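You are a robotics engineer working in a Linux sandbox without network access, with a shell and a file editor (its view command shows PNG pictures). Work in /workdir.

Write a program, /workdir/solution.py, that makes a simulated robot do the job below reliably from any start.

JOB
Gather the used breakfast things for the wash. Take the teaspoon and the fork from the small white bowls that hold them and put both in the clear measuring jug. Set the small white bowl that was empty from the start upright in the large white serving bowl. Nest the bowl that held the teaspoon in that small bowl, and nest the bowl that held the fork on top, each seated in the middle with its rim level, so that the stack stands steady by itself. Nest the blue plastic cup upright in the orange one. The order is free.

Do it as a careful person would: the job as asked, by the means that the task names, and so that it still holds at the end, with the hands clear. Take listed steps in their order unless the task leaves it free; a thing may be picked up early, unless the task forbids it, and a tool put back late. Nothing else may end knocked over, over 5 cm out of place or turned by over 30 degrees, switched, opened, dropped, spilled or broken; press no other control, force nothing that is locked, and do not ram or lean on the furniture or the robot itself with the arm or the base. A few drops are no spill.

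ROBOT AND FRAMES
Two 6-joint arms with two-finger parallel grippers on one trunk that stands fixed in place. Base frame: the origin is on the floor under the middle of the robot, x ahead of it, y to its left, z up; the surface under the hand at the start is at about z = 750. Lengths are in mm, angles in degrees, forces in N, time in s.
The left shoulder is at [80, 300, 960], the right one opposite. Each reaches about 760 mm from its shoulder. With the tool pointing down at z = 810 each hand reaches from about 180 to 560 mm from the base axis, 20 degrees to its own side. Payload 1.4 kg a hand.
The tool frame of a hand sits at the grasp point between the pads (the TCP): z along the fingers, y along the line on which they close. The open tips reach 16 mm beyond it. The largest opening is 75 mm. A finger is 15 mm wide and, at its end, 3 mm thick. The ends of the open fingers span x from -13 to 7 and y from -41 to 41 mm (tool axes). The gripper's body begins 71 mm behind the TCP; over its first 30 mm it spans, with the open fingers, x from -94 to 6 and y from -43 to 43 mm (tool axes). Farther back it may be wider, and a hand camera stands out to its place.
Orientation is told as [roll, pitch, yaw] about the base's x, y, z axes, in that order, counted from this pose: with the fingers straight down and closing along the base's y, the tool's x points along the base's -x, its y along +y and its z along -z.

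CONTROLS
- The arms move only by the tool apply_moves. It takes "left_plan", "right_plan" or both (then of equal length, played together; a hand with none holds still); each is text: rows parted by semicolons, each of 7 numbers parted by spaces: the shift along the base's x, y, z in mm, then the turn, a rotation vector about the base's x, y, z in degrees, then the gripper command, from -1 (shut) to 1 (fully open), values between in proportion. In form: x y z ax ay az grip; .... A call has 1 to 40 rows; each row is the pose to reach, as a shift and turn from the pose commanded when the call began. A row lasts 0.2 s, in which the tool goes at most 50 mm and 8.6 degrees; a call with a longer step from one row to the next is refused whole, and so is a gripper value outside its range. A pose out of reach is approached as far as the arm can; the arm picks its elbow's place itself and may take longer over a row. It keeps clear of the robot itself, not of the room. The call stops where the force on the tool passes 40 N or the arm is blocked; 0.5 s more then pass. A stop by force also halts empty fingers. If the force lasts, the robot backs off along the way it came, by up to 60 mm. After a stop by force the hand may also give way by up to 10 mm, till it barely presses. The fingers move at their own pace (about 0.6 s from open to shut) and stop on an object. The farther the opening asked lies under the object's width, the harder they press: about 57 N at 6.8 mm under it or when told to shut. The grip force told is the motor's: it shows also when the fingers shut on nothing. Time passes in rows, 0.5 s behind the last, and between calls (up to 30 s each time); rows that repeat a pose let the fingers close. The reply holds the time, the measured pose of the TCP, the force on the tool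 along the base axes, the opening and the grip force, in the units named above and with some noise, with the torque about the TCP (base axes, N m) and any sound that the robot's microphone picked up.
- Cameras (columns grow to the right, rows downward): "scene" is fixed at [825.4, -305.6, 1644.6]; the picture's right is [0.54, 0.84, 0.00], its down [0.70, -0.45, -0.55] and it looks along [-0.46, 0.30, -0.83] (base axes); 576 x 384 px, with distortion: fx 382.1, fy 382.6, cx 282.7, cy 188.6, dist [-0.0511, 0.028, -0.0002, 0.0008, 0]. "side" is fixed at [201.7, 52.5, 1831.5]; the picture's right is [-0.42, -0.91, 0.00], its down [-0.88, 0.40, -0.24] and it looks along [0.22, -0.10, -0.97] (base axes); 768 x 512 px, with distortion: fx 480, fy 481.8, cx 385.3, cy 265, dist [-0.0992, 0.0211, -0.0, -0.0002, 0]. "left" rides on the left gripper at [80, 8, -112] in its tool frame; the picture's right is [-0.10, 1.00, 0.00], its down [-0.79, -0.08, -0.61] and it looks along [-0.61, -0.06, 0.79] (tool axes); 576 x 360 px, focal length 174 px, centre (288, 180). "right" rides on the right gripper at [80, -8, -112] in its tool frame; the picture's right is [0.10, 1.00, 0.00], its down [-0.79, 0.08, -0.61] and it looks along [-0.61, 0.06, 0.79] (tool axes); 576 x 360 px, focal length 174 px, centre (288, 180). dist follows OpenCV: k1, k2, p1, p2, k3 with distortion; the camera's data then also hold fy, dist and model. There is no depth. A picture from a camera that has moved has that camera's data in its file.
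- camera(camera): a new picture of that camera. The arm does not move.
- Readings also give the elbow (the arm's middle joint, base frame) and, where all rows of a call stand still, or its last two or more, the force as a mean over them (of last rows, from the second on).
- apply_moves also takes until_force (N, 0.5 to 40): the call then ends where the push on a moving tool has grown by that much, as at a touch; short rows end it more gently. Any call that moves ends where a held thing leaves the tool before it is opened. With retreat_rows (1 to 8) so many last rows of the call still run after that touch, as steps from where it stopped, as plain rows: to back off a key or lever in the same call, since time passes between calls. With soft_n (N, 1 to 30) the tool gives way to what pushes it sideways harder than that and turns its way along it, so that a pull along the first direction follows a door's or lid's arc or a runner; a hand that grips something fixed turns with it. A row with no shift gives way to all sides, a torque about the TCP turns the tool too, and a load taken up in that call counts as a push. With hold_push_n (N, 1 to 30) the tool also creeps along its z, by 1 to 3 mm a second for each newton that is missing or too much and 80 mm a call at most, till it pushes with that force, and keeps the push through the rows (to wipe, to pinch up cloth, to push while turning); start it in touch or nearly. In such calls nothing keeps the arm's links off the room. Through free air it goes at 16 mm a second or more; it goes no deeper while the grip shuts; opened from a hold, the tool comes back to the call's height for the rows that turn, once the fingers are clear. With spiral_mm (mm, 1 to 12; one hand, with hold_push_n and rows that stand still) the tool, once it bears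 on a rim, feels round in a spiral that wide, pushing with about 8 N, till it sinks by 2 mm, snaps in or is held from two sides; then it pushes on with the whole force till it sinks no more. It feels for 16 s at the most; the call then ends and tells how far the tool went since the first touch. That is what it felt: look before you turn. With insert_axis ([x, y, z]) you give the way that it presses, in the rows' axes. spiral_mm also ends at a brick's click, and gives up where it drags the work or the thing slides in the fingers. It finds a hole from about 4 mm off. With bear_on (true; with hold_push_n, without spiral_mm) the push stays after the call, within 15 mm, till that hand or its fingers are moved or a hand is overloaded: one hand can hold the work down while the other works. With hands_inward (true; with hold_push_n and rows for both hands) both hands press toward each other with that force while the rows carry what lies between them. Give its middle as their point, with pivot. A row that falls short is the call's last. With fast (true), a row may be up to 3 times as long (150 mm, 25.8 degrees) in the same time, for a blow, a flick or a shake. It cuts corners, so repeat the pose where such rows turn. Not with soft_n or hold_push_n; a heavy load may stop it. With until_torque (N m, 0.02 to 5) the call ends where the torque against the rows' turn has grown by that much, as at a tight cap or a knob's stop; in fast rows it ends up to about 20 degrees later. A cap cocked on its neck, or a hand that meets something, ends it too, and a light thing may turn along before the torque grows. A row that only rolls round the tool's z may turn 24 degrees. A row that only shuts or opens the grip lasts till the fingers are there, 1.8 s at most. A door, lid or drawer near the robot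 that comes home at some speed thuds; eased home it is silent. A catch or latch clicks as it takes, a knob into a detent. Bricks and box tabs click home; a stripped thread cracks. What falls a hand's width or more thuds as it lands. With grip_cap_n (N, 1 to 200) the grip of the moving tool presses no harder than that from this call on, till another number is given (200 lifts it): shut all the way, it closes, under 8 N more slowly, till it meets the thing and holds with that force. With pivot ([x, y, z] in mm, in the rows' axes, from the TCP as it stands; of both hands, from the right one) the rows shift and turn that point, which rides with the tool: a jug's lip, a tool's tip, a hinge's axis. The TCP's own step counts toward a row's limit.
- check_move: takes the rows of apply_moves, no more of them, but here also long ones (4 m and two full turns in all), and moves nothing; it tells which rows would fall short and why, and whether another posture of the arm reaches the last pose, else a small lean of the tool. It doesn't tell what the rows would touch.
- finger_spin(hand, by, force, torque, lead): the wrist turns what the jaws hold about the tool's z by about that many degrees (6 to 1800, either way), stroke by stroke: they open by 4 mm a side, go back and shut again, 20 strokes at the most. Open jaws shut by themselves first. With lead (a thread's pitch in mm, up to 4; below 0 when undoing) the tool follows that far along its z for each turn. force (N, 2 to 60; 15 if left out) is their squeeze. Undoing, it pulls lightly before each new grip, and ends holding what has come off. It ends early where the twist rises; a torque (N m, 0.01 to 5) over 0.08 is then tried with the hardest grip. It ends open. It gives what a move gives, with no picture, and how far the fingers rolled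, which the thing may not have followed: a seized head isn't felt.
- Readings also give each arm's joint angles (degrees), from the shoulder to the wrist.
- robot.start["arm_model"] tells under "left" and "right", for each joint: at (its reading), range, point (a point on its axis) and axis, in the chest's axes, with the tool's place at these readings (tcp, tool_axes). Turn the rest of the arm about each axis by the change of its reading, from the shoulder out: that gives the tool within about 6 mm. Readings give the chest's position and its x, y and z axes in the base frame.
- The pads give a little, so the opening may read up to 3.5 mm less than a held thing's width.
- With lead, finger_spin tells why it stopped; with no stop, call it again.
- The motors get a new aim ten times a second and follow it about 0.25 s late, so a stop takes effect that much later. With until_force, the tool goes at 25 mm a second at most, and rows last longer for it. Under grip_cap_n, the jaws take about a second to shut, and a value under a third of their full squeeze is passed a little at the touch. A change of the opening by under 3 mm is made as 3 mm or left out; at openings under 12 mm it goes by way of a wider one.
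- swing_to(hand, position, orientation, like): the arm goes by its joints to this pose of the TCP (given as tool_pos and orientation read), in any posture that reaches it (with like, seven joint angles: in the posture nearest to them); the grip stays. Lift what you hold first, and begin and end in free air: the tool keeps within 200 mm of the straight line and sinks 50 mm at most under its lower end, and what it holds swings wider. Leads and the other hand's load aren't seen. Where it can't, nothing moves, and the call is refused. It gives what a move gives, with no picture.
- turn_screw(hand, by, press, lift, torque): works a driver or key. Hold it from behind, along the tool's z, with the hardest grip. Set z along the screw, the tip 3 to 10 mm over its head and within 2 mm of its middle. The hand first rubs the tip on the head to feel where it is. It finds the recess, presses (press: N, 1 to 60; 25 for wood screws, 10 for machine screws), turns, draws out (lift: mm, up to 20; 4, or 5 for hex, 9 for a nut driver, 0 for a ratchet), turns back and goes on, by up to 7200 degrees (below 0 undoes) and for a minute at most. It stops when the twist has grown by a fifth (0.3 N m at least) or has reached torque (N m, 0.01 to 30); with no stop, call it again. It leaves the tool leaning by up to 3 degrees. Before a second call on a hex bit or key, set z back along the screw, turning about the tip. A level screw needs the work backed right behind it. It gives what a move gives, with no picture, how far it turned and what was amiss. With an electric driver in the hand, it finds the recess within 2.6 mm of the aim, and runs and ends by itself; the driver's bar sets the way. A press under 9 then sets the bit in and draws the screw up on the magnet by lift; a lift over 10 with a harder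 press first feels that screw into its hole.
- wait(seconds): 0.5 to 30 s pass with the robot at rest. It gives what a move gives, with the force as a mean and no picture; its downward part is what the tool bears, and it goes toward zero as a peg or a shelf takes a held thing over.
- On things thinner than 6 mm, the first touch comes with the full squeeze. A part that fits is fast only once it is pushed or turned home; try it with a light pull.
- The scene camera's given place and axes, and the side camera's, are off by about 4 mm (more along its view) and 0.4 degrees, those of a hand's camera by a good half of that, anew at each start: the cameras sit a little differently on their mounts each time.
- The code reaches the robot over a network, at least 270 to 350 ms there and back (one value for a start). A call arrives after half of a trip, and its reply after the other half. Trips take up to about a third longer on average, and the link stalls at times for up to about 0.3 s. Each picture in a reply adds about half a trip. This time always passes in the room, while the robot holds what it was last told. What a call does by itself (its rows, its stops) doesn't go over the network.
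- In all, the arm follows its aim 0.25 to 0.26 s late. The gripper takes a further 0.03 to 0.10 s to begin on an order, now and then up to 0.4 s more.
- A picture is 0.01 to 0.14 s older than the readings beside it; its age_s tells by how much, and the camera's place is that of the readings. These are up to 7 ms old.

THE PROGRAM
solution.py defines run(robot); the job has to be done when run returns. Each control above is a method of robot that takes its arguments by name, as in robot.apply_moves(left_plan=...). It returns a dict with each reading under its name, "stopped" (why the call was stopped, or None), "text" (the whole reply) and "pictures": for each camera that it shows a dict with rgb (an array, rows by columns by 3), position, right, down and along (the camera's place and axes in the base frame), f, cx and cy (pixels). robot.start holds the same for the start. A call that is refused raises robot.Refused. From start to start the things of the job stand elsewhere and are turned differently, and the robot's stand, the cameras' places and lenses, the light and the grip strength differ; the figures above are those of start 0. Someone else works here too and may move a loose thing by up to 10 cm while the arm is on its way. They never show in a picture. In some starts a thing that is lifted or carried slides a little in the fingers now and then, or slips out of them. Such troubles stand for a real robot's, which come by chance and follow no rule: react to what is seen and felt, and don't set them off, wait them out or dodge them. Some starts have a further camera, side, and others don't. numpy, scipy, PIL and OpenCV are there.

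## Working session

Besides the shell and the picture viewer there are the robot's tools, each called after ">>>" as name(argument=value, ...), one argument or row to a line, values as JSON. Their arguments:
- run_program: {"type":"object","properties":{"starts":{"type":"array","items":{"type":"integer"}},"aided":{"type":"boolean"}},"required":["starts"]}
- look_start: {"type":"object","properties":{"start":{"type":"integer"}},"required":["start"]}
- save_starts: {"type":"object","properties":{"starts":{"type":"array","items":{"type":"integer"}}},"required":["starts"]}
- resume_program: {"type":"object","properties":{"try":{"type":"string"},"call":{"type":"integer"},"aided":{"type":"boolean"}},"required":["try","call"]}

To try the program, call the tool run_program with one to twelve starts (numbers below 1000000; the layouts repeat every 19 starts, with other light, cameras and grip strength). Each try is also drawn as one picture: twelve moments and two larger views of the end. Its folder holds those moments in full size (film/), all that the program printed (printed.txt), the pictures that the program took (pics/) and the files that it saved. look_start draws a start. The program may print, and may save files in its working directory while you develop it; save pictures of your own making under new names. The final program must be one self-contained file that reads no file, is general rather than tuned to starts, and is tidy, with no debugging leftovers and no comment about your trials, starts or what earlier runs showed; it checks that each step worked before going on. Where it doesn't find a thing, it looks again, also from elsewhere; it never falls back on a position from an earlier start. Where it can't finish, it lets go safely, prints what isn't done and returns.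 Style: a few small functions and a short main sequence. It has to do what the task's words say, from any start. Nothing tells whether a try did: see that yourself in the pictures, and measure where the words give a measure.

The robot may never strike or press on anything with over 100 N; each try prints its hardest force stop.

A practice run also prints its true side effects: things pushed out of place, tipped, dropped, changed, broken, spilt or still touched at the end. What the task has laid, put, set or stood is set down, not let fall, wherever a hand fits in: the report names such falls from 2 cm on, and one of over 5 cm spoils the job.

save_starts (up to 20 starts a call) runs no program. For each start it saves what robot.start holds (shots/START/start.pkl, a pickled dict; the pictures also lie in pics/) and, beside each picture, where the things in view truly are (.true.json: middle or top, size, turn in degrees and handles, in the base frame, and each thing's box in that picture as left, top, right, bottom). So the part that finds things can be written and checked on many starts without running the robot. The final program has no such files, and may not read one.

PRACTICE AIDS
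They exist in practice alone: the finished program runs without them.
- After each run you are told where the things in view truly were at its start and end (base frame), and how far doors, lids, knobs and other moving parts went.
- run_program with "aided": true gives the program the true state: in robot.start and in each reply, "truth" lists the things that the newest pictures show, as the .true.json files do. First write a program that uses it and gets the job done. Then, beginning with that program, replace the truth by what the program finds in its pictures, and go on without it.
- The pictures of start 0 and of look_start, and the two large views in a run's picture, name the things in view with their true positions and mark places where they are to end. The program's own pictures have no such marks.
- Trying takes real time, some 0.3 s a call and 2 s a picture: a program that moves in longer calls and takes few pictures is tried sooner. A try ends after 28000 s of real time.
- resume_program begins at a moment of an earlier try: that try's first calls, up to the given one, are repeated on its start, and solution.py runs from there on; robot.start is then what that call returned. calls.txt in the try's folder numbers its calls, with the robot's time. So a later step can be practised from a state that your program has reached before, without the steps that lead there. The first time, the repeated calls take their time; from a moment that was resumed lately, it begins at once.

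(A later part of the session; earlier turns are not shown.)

```bash
cd /workdir && ls && cat sab.py && cat wrap.py
```

```text
__pycache__
a.pkl
a.txt
aclose.pkl
an1.pkl
an1.py
an10.py
an11.py
an12.py
an13.py
an14.py
an15.py
an16.py
an17.py
an18.py
an19.py
an2.pkl
an2.py
an20.py
an21.py
an22.py
an23.py
an24.py
an25.py
an26.py
an27.py
an28.py
an29.py
an3.py
an30.py
an31.py
an32.py
an33.py
an34.py
an35.py
an36.py
an37.py
an38.py
an39.py
an39b.py
an4.py
an40.py
an41.py
an42.py
an42b.py
an43.py
an44.py
an45.py
an46.py
an47.py
an48.py
an49.py
an5.py
an50.py
an51.py
an52.py
an53.py
an6.py
an7.py
an8.py
an9.pkl
an9.py
an9.txt
b.pkl
b.txt
bclose.pkl
c.txt
core.py
crop.py
dev.py
devlib.py
held.py
kin.py
last.sh
lay.py
lc.sh
lg.sh
mock.py
mont.py
mv.py
pics
prog.py
prog_lower.py
prog_v1.py
prog_v2.py
prog_v3.py
prog_v4.py
prog_v5.py
prog_v7.py
replay.py
replay_old.py
runs
sab.py
see.py
shots
show.py
slide.py
solution.py
start0
truth_all.txt
v1.py
vis0.py
vis1.py
viz
wrap.py
SKIP=[]
SAB={51:[('blue cup',20,40,110,0)],
52:[('blue cup',0,0,90,0)],
53:[('teaspoon',0,210,70,0),('blue cup',-30,-30,120,0)],
54:[('fork',20,-110,110,10)],
55:[('teaspoon',90,100,120,30)],
56:[('fork',0,0,60,0)]}
ONLY=1
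# dev wrapper: logging around prog.py
import pickle, traceback, sys, time, copy
import numpy as np, cv2
import prog as P
np.set_printoptions(precision=1,suppress=True,linewidth=250,legacy='1.25')
OUT=open('dbg.txt','w',buffering=1); ITEMS=[]; MOVES=[]; G=dict(calls=0,truth=[],last={},all={})
def fmt(a): return (f'{a:.2f}' if abs(a)<2 else f'{a:.1f}') if isinstance(a,float) else '['+' '.join(fmt(x) for x in a)+']' if isinstance(a,(list,tuple)) else str(a)
def say(*a): print(G['calls'],*[fmt(x) for x in a],file=OUT)
P.trace=say
NAMES=('teaspoon','fork','cereal bowl','serving bowl','plastic cup','measuring jug')
class Spy:
    def __init__(s,robot,side): 
        s.r=robot; s.start=dict(robot.start); s.Refused=robot.Refused
        s.start['pictures']={k:v for k,v in robot.start['pictures'].items() if side or k!='side'}
        s.start.pop('truth',None)
    def __getattr__(s,n):
        def f(**k):
            r=getattr(s.r,n)(**k); G['calls']+=1
            if n=='apply_moves': MOVES.append((G['calls'],k,{a:b for a,b in r.items() if a not in('pictures','truth')}))
            if r.get('stopped'): say('STOP',r['stopped'][:150])
            for line in r['text'].split('\n'):
                if 'sound' in line or 'heard' in line or 'short' in line: say('TEXT',line[:200])
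            if n=='camera':
                G['pic']=dict(r['pictures'][k['camera']]); G['pic']['rgb']=cv2.imencode('.png',np.asarray(G['pic']['rgb']),[cv2.IMWRITE_PNG_COMPRESSION,1])[1]; G['truth']=[t for t in r.get('truth') or [] if 'centre' in t and t['name'] in NAMES]
                ch=[t for t in G['truth'] if (t['name'],tuple(t['centre']),t['tilt']) not in G['last']]
                for t in ch: G['last'][(t['name'],tuple(t['centre']),t['tilt'])]=1
                if ch: say('      T',*[f"{t['name'][:5]}{[int(x) for x in t['centre']]} y{t['yaw']:.0f} t{t['tilt']} z{int(t['foot_top_z'][0])}".replace(', ',',') for t in ch])
            return r
        return f
def things(w):
    if 'list' not in G: G['list']=w.vessels+w.cutlery
    return G['list']
def snap(w):
    T=things(w); ix=lambda t: None if t is None else T.index(t)
    return dict(state=w.state(),cov=w.cov.astype(np.float32),arms=[(a.q,a.opening,a.seen_at) for a in w.arms],
        things=[(t.laid,t.arm and w.arms.index(t.arm),ix(t.inside),getattr(t,'seat',None),t.lost) for t in T])
def run(robot,main=None,side=None):
    import os
    if side is None: side=int(os.getcwd().split('start')[-1])%3==0
    spy=Spy(robot,side); pic=P.World.picture; look=P.World.look
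    def pic2(w,mount):
        v=pic(w,mount); things(w); G['world']=w
        v.item=dict(cam=mount.name,pic=G['pic'],truth=G['truth'],call=G['calls']); return v
    def look2(w,*mounts):
        before=snap(w); p0=[a.pose()[0] for a in w.arms]; views=look(w,*mounts)
        ITEMS.append(dict(call=G['calls'],before=before,after=snap(w),views=[v.item for v in views]))
        out=[]
        for v in views:
            a=v.mount; out+=[a.name[:2]+('' if v.good else ' BAD')]
            if a in w.arms and len(views)<4 and a is mounts[0]: out+=[a.pose()[0],'d',a.pose()[0]-p0[w.arms.index(a)],'o',a.opening]
            out+=[f"{v.share(w.standing()):.2f}"]+[f"h{v.share([t]):.2f}" for t in w.vessels if t.arm]
        say('   look',*out)
        return views
    P.World.picture=pic2; P.World.look=look2
    sabotage(int(os.getcwd().split('start')[-1]))
    t0=time.process_time()
    try: (main or P.run)(spy)
    except Exception: say(traceback.format_exc()[-1500:]); print('EXCEPTION',traceback.format_exc()[-200:])
    import resource; say('cpu',time.process_time()-t0,'MB',resource.getrusage(0).ru_maxrss//1000)
    summary(spy)
    pickle.dump(dict(start=robot.start,items=ITEMS,moves=MOVES,side=side),open('log.pkl','wb'))

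def summary(spy):
    out=open('dbg.txt').read()
    print('calls',G['calls'],'BAD',out.count('BAD'),'stops',out.count('STOP'),'|',' '.join(l.replace('TROUBLE the','')[:48] for l in out.split('\n') if 'TROUBLE' in l)[:260])

def sabotage(start):
    """sab.py: SAB={start:[(name,dx,dy,dz,yaw)], STOP={start:name}}: let the thing fall after it was taken"""
    import sab
    todo=list(sab.SAB.get(start,[])); take=P.take; bring=P.bring
    def take2(w,thing,target):
        take(w,thing,target); ev=next((e for e in todo if e[0]==thing.name),None)
        if ev:
            todo.remove(ev); a=thing.arm; p,ax=P.tool_pose(thing.hold(),*thing.home); ax=P.about(P.UP,float(ev[4]))@ax
            a.line(a.pose()[0]+max(0,ev[3]-50)*P.UP+(60*P.UP if abs(ev[1])+abs(ev[2])>100 else 0)); h=max(a.pose()[0][2]-p[2],ev[3]); a.line(p+[ev[1],ev[2],h],ax); a.line(p+ev[1:4],ax); say('SABOTAGE',*ev); a.jaws(22); a.line(a.pose()[0]+30*P.UP); a.jaws(0)
    def bring2(w,thing,target):
        if thing.name in sab.SKIP or (getattr(sab,'ONLY',0) and start in sab.SAB and thing.name not in [e[0] for e in sab.SAB[start]]): return True
        return bring(w,thing,target)
    P.take=take2; P.bring=bring2
```

```bash
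cd /workdir && wc -l prog.py && sed -n 1,420p prog.py
```

```text
1240 prog.py
"""Gathers the breakfast things: cutlery into the jug, the bowls into a stack, one cup into the other.

Lengths are in mm. Every vessel is a known shape whose outline is fitted to the pictures; the same fit tells how far
the cameras and hands are from where they are read. Each thing is taken, put in its place and checked there.
"""
from contextlib import suppress
from itertools import permutations, product

import cv2
import numpy as np
from scipy.linalg import block_diag
from scipy.spatial.transform import Rotation

TABLE = 750.0
ABOVE_ALL = TABLE + 185
HAND_CAMERA = np.array([80, 0, -112])
X, Y, UP = np.eye(3)
TOOL_DOWN = np.diag([-1.0, 1.0, -1.0])
JOINTS = [0, 1, 3, 4, 5, 6]
JOINT_PLAY = np.radians([0.25, 0.8, 0.45, 0.33, 0.38, 0.32])
STRETCHED_ELBOW = np.radians(34)
RANDOM = np.random.default_rng(0)

# Vessels: (depth below the rim, outer radius).
BOWL = [(0, 73.6), (1.2, 75), (8, 74), (18, 71.5), (28, 68), (38, 62.5), (48, 55), (58, 44), (67, 31)]
SERVING_BOWL = [(0, 123), (2, 125), (12, 123), (26, 119.5), (41, 113), (56, 104), (71, 90.5), (85, 73.5), (99, 50)]
CUP = [(0, 36.3), (1, 36.5), (50, 32.6), (100, 28.5)]
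JUG = [(0, 59.7), (1, 60), (72, 54), (145, 48)]
GLASS = [(0, 39.5), (1, 40), (46, 36), (92, 32)]
# Cutlery: (way from the grip toward the head, height, half width), from the handle's end to the tip.
TEASPOON = [(-26, -1, 4), (-2, 0, 4), (32, 6, 2.6), (53, 10, 2), (66, 9, 2.5), (74, 7, 10), (88, 6, 14), (101, 6, 12), (112, 7, 4)]
FORK = [(-64, -3, 5.5), (-12, 0, 5), (23, 0, 3.2), (46, -3, 3), (58, -5, 7), (72, -6, 11), (100, 1, 12), (130, 15, 10)]
LEAST_SHARE = {"white": 0.38, "blue": 0.28, "orange": 0.25, "clear": 0.18, "steel": 0.25}
# How far a vessel's pose may be off: shifts in mm and turns in radians, in its own axes.
ON_TABLE = np.array([6, 6, 0.2, 0.002, 0.002, 0.002])
ON_ITS_SIDE = np.array([0.3, 6, 6, 0.1, 0.002, 0.002])
ANYHOW = np.array([4, 4, 4, 0.06, 0.06, 0.06])


class Trouble(Exception):
    """A step did not go as planned."""


def trace(*a):
    pass


# Geometry

def unit(v):
    return v / np.maximum(length(v)[..., None], 1e-9)


def length(v):
    return np.linalg.norm(v, axis=-1)


def ramp(value, low, high):
    return np.clip((value - low) / (high - low), 0, 1)


def grid(*values):
    return [v.ravel() for v in np.meshgrid(*values, indexing="ij")]


def apply(matrix, v):
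    return (matrix @ np.asarray(v, float)[..., None])[..., 0]


def turn(vector):
    """Rotation matrices from rotation vectors of any leading shape."""
    return Rotation.from_rotvec(vector.reshape(-1, 3)).as_matrix().reshape(vector.shape + (3,))


def about(axis, degrees):
    return turn(np.radians(degrees)[..., None] * axis)


def turn_between(start, end):
    """Rotation vectors that take the axes start to the axes end."""
    change = end @ np.swapaxes(start, -1, -2)
    return Rotation.from_matrix(change.reshape(-1, 3, 3)).as_rotvec().reshape(change.shape[:-1])


def placed(points, centres, axes):
    """Points of a body's own frame in the base frame, for each of the body's poses."""
    return centres[..., None, :] + points @ np.swapaxes(axes, -1, -2)


def moved(twists, lever):
    """Shifts and turns as they act on a point at the end of that lever."""
    return np.hstack([twists[:, :3] + np.cross(twists[:, 3:], lever), twists[:, 3:]])


def resample(rows, run, marks):
    return np.stack([np.interp(marks, run, column) for column in rows.T], -1)


def ring(count):
    angle = np.linspace(0, 2 * np.pi, count, endpoint=False)
    return np.stack([np.cos(angle), np.sin(angle), 0 * angle], 1)


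def box(xs, ys, zs):
    return np.stack(grid(xs, ys, zs), 1).astype(float)


TILES = box([330, 530, 730], np.arange(-500, 501, 200), [0])
SHIFTS = np.pad(box(*[np.arange(-104, 105, 4)] * 2, [0]), ((0, 0), (0, 3)))
LOOKOUTS = box([450, 650], [-300, 0, 300], [TABLE + 150])


# What carries the cameras

class Stand:
    """error holds the shift and the turn that give a fixed camera's true pose."""

    def __init__(self, name, picture):
        self.name, self.place, self.error, self.first_rgb = name, np.array(picture["position"]), np.zeros(6), None

    def correct(self, place, axes):
        return place + self.error[:3], turn(self.error[3:]) @ axes

    def twists(self, point):
        return moved(np.eye(6), point - self.place)


class Arm:
    """q holds the joint readings, error the six joints' offsets and a shift that give the true pose."""

    def __init__(self, robot, name):
        model, chest = robot.start["arm_model"][name], np.array(robot.start["chest position"])
        self.robot, self.name = robot, name
        self.zero = np.radians(model["at"])[JOINTS]
        self.low, self.high = np.radians(np.add(model["range"], [2, -2]))[JOINTS].T
        self.pivots, self.spindles = np.array(model["point"])[JOINTS] + chest, unit(np.array(model["axis"])[JOINTS])
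        self.tcp, self.tool = np.array(model["tcp"]) + chest, Rotation.from_matrix(np.array(model["tool_axes"]).T).as_matrix()
        self.error, self.lag, self.grip, self.load = np.zeros(9), np.zeros(6), 75, None
        self.low[2], self.q = STRETCHED_ELBOW, self.zero
        self.read(robot.start)
        self.aim = self.seen_at = self.q

    def forward(self, q, error=np.zeros(9)):
        """The tool's place and axes, the joints' places, and the Jacobian (turns scaled by 200 mm)."""
        axes, shift, pivots, spindles = np.eye(3) + 0 * q[..., :1, None], error[6:], [], []
        for i, (pivot, spindle) in enumerate(zip(self.pivots, self.spindles)):
            pivots.append(axes @ pivot + shift)
            spindles.append(axes @ spindle)
            axes = axes @ turn(spindle * (q[..., i, None] + error[i] - self.zero[i]))
            shift = pivots[-1] - axes @ pivot
        place, pivots, spindles = axes @ self.tcp + shift, np.stack(pivots, -2), np.stack(spindles, -2)
        jacobian = np.concatenate([np.cross(spindles, place[..., None, :] - pivots), 200 * spindles], -1)
        return place, axes @ self.tool, pivots, jacobian

    def solve(self, place, axes, error, seed):
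        """Joint readings for tool poses, and by how much they miss."""
        q, low = np.broadcast_to(seed, place.shape[:-1] + (6,)), np.minimum(self.low, seed)
        for _ in range(20):
            now, now_axes, _, jacobian = self.forward(q, error)
            miss = np.concatenate([place - now, 200 * turn_between(now_axes, axes)], -1)
            normal = jacobian @ np.swapaxes(jacobian, -1, -2) + (20 + length(miss) ** 2 / 2)[..., None, None] * np.eye(6)
            pull = jacobian @ miss[..., None]
            stuck = np.where(np.linalg.solve(normal, pull)[..., 0] > 0, q >= self.high, q <= low)
            q = np.clip(q + np.linalg.solve(normal + 1e12 * stuck[..., None] * np.eye(6), pull)[..., 0], low, self.high)
        return q, length(miss)

    def slack(self, place, axes):
        """Degrees left to the nearest joint limit; negative out of reach."""
        q, miss = self.solve(place, axes, self.error, self.zero)
        return np.degrees(np.minimum(q - self.low, self.high - q)).min(-1) - miss

    def pose(self):
        return self.forward(self.q, self.error)[:2]

    def correct(self, place, axes):
        """The true pose of what rides on the hand, from the pose that is read."""
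        (read, read_axes, *_), (true, true_axes) = self.forward(self.q), self.pose()
        return true + true_axes @ read_axes.T @ (place - read), true_axes @ read_axes.T @ axes

    def twists(self, point):
        """How each part of the error shifts and turns what rides on the hand."""
        place, _, _, jacobian = self.forward(self.q, self.error)
        return moved(np.vstack([jacobian / np.repeat([1, 200], 3), np.eye(3, 6)]), point - place)

    def doubt(self, degrees, shift):
        """The covariance of joint offsets that leave the tool's place as it is, and of shifts."""
        offsets = np.radians(degrees)[:, None] * np.hstack([np.eye(6), -self.forward(self.q)[3][:, :3]])
        return offsets.T @ offsets + np.diag([0] * 6 + [shift ** 2] * 3)

    def read(self, reply):
        """Takes over the readings. Returns how far a joint has turned since the last ones."""
        place, before = np.array(reply[self.name + "_tool_pos"]), self.q
        axes = Rotation.from_euler("xyz", reply[self.name + "_orientation"], degrees=True).as_matrix() @ TOOL_DOWN
        self.q = self.solve(place, axes, np.zeros(9), np.radians(reply[self.name + "_joint angles"])[JOINTS])[0]
        self.opening = reply[self.name + "_opening"]
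        if self.load:
            self.load.follow()
        return np.degrees(np.abs(self.q - before).max())

    def play(self, aims):
        """One call through these commanded postures."""
        places, axes = self.forward(np.vstack([self.aim, aims]))[:2]
        rows = np.column_stack([places - places[0], np.degrees(turn_between(axes[0], axes)), 0 * places[:, 0] + self.grip / 37.5 - 1])
        reply = self.robot.apply_moves(**{self.name + "_plan": "; ".join(" ".join(f"{v:.2f}" for v in row) for row in rows[1:])})
        moved, self.aim = self.read(reply), aims[-1]
        if reply["stopped"] or "out of reach" in reply["text"]:
            self.aim, self.lag = self.q, np.zeros(6)
        if self.load and (self.opening < 0.6 or "left the tool" in str(reply["stopped"])):
            lost = self.load
            lost.lay(lost.centre, lost.axes)
            lost.lost, lost.inside = True, None
            raise Trouble(f"the {lost.name} is not in the fingers")
        if reply["stopped"] or "out of reach" in reply["text"]:
            raise Trouble(reply["stopped"] or "out of reach")
        return moved

    def sag(self):
        """How far the joints rest off their command beyond their play. What is more than the load can cause is contact."""
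        most = np.radians(3.5 if isinstance(self.load, Vessel) else 0.8)
        return np.clip(self.aim - self.q - self.lag, -most, most)

    def follow(self, postures, pace=1.0):
        """Goes through joint postures; each joint is led by its sag and by the play that its friction gives it."""
        aims, sag = [self.aim], self.sag()
        play = JOINT_PLAY + np.abs(sag) / 5 * bool(self.load)
        for before, posture in zip([self.q, *postures], postures):
            self.lag = np.clip(self.lag + 10 * (posture - before), -play, play)
            aims.append(np.clip(posture + sag + self.lag, self.low - 0.02, self.high + 0.02))
        self.sweep(np.array(aims), pace)

    def sweep(self, aims, pace):
        places, axes = self.forward(aims)[:2]
        run = np.r_[0, np.maximum(length(np.diff(places, axis=0)) / 26, length(turn_between(axes[:-1], axes[1:])) / 0.09).cumsum()]
        aims = resample(aims, run, np.linspace(0, run[-1], int(run[-1] / pace) + 2))
        for first in range(1, len(aims), 32):
            self.play(aims[first:first + 32])
        for _ in range(6):
            if self.play(aims[-1:]) < 0.5:
                break
            trace("moving", np.degrees(self.q[2]))

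    def line(self, place, axes=None, pace=0.5):
        start, start_axes = self.pose()
        share = np.linspace(0, 1, 2 + int(length(place - start) / 25))[1:, None]
        spin = turn_between(start_axes, start_axes if axes is None else axes)
        self.follow(self.solve(start + share * (place - start), turn(share * spin) @ start_axes, self.error, self.q)[0], pace)

    def unload(self):
        """Leaves the load's weight to what it stands on, so that the hand doesn't spring up as it opens."""
        self.sweep(np.array([self.aim, self.q + self.lag]), 0.3)

    def jaws(self, opening):
        self.grip = opening
        self.play(np.array([self.aim, self.aim]))

    def parts(self, opening):
        """The corners of the hand's convex parts in tool axes: two fingers, the slide, the motor, the camera."""
        sections = ((16, (-4, 3), 3), (0, (-13, 7), 6), (-35, (-27, 7), 14), (-71, (-60, 7), 24))
        fingers = [np.vstack([box(xs, side * (opening / 2 + np.array([0, thick])), [z]) for z, xs, thick in sections]) for side in (-1, 1)]
        return fingers + [box((-94, 7), (-45, 45), (-71, -101)), box((-76, -12), (-32, 32), (-101, -150)), box((72, 108), (-24, 24), (-105, -142))]

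    def skin(self, opening):
        """Points spread over the hand, in tool axes."""
        parts = self.parts(opening)
        points = [np.linspace(finger[:-4], finger[4:], 5).reshape(-1, 3) for finger in parts[:2]]
        points += [box(*map(np.linspace, block[0], block[-1], (5, 5, 2))) for block in parts[2:]]
        return np.vstack(points + [np.linspace([-10, 0, -130], [72, 0, -125], 5)])


# Things

class Thing:
    """centre and axes are its pose: the one it was laid in, carried along by the arm that holds it, plus its error."""

    def __init__(self, name):
        self.name, self.arm, self.inside, self.home, self.taken_from = name, None, None, None, None
        self.lay(np.zeros(3), np.eye(3))
        self.lost = True

    def frame(self):
        return self.arm.pose() if self.arm else (np.zeros(3), np.eye(3))

    def lay(self, centre, axes, arm=None):
        if self.arm:
            self.arm.load = None
        if arm:
            arm.load = self
        self.arm, self.error, self.lost = arm, np.zeros(6), False
        origin, frame = self.frame()
        self.laid = frame.T @ (centre - origin), frame.T @ axes
        self.follow()

    def follow(self):
        origin, frame = self.frame()
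        self.centre = origin + frame @ (self.laid[0] + self.laid[1] @ self.error[:3])
        self.axes = frame @ self.laid[1] @ turn(self.error[3:])

    def hold(self):
        """The tool's pose in the thing's own frame."""
        place, axes = self.frame()
        return self.axes.T @ (place - self.centre), self.axes.T @ axes

    def containers(self):
        return [self.inside, *self.inside.containers()] if self.inside else []


class Vessel(Thing):
    """centre is the middle of the rim; seat is the height of its rim over that of the vessel it is to stand in."""
    open_to_take, open_to_leave, leeway, highest_release = 36, 15, 3.5, 10

    def __init__(self, name, colour, profile, seat=None):
        super().__init__(name)
        self.colour, self.seat = colour, seat
        self.depths, self.radii = np.array(profile, float).T
        self.height = self.depths[-1]

    def radius(self, depth):
        return np.interp(depth, self.depths, self.radii)

    def surface(self, count=72):
        """Rings on the outer wall."""
        rings = self.radii[:, None, None] * ring(count) - self.depths[:, None, None] * UP
        return placed(rings.reshape(-1, 3), self.centre, self.axes)

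    def twists(self, point):
        return moved(block_diag(self.axes.T, self.axes.T), point - self.centre)

    def distance(self, points):
        own = (points - self.centre) @ self.axes
        depth, out = -own[..., 2], length(own[..., :2])
        wall = np.maximum(-depth, np.abs(out - self.radius(depth) + 2) - 2)
        handle = np.maximum(8 - depth, np.abs(out - 80) - 22) + 3
        return np.minimum(wall, handle) if self.name == "jug" else wall

    def ground(self, points):
        """The height of its inside under these points."""
        out = length(points[..., :2] - self.centre[:2])
        depth = np.interp(out + 5, self.radii[:0:-1], self.depths[:0:-1])
        return np.where(out < self.radii[1], self.centre[2] + 1 - np.minimum(depth, self.height - 8), TABLE)

    def rests(self):
        """The ways in which it may rest on the table: the rim's height, the axes and the doubt. A dropped cup may lie."""
        headings = np.arange(0, 360, 15) if self.home and self.height > 2 * self.radii[0] else []
        return [(self.height, np.eye(3), ON_TABLE)] + [(self.radii[0], about(UP, h) @ about(Y, 85.4), ON_ITS_SIDE) for h in headings]

    def slides(self):
        """The ways in which it may slide and swing between the pads."""
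        place, axes = self.hold()
        return moved(block_diag(axes.T * [[4], [1], [5]], axes.T * [[0.15], [0.12], [0.04]]), -place - 10 * axes[:, 2])

    def grips(self):
        """Ways to pinch the rim: the tool's poses in the vessel's frame, and how awkward they are."""
        wall, depth = (17, 17) if self.colour == "white" else (5, 13)
        lean, side = grid([10, 20, 30, 40, 48, 56, 64], [-1, 1])
        axes = about(Y, wall) @ about(UP, 90 * side) @ about(Y, -lean) @ TOOL_DOWN
        tips = [self.radius(depth) - 0.5, 0, -depth] + np.outer(0.65 * depth * np.tan(np.radians(lean)) * side, Y)
        return tips - 16 * axes[..., 2], axes, lean / 3 + np.maximum(lean - 45, 0) / 2

    def sides(self):
        """Turns about itself that leave it as it is for the fingers, and how awkward they are."""
        return about(UP, np.arange(0, 360, 10)), 0

    def seats(self, target, arm):
        """Poses from the target's rim in which to leave it, the ways up from there, and how awkward they are."""
        rise = max(v.centre[2] for v in [target, *target.containers()]) - target.centre[2] + self.height - self.seat + 25
        return np.tile(self.seat * UP, (36, 1)), self.sides()[0], np.tile(rise * UP, (36, 1)), 0

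    def stages(self, top):
        """The heights over its seat at which to look on the way down."""
        return self.height - self.seat + 12, self.height - self.seat - 15, 12, -2

    def seated(self, target):
        """Whether it stands upright in the middle of the target, all the way down."""
        offset = self.centre - target.centre
        play = 6 if self.seat > 0 else 14
        return length(offset[:2]) < play and abs(offset[2] - self.seat) < 5 and length(self.axes[:2, 2]) < np.radians(3.5)


class Utensil(Thing):
    """centre is the grip on the handle; the first axis points to the head, the third off the upper face."""
    open_to_take, open_to_leave, leeway, highest_release = 26, 20, 8, 40

    def __init__(self, name, stations):
        super().__init__(name)
        stations = np.array(stations, float)
        along, height, self.widths = resample(stations, stations[:, 0], np.linspace(*stations[[0, -1], 0], 30)).T
        self.spine, self.middle = np.stack([along, 0 * along, height], 1), (along[0] + along[-1]) / 2 * X
        sides = [self.spine + np.outer(side * self.widths, Y) for side in (-1, 1)]
        border = np.vstack([sides[0], sides[1][::-1]])
        beyond = np.array([side[end] + way * gap * X for side in sides for end, way in ((0, -1), (-1, 1)) for gap in (8, 14)])
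        self.strokes = np.vstack([border, beyond - 2.5 * X]), np.vstack([np.roll(border, 1, 0), beyond + 2.5 * X])
        self.margin = np.vstack([border + 5 * step for step in np.vstack([np.eye(3), -np.eye(3)])])
        self.worth = np.r_[np.ones(len(border)), -np.ones(len(beyond))]

    def surface(self, count=None):
        return placed(self.spine, self.centre, self.axes)

    def distance(self, points):
        own = (points - self.centre) @ self.axes
        return length(own - np.clip(own, self.spine[0] * X, self.spine[-1] * X)) - 10

    def midpoint(self):
        return self.centre + self.axes @ self.middle

    def turn_over(self):
        for points in (self.spine, self.margin, *self.strokes):
            points[:, 2] *= -1

    def grips(self):
        angle, along, facing = grid([-12, 0, 8, 16, 24, 32, 45], [0, 8, 18, 32, 48], [180, 0])
        axes = about(Y, -angle) @ about(UP, facing) @ TOOL_DOWN
        return resample(self.spine, self.spine[:, 0], along) - 5 * axes[..., 2], axes, along / 3 + 40 * (facing == 0)

    def sides(self):
        roll = np.arange(-40, 41, 10)
        return about(X, roll), (roll / 9) ** 2

    def seats(self, jug, arm):
        """Head down, with the tip on the floor and the handle leaning away from the arm."""
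        swing, lean, farthest, side, height = grid(np.arange(-45, 46, 15), [6, 14, 22, 30], [-26, 5], [-20, 0, 20], [16, 25, 38, 54, 75])
```

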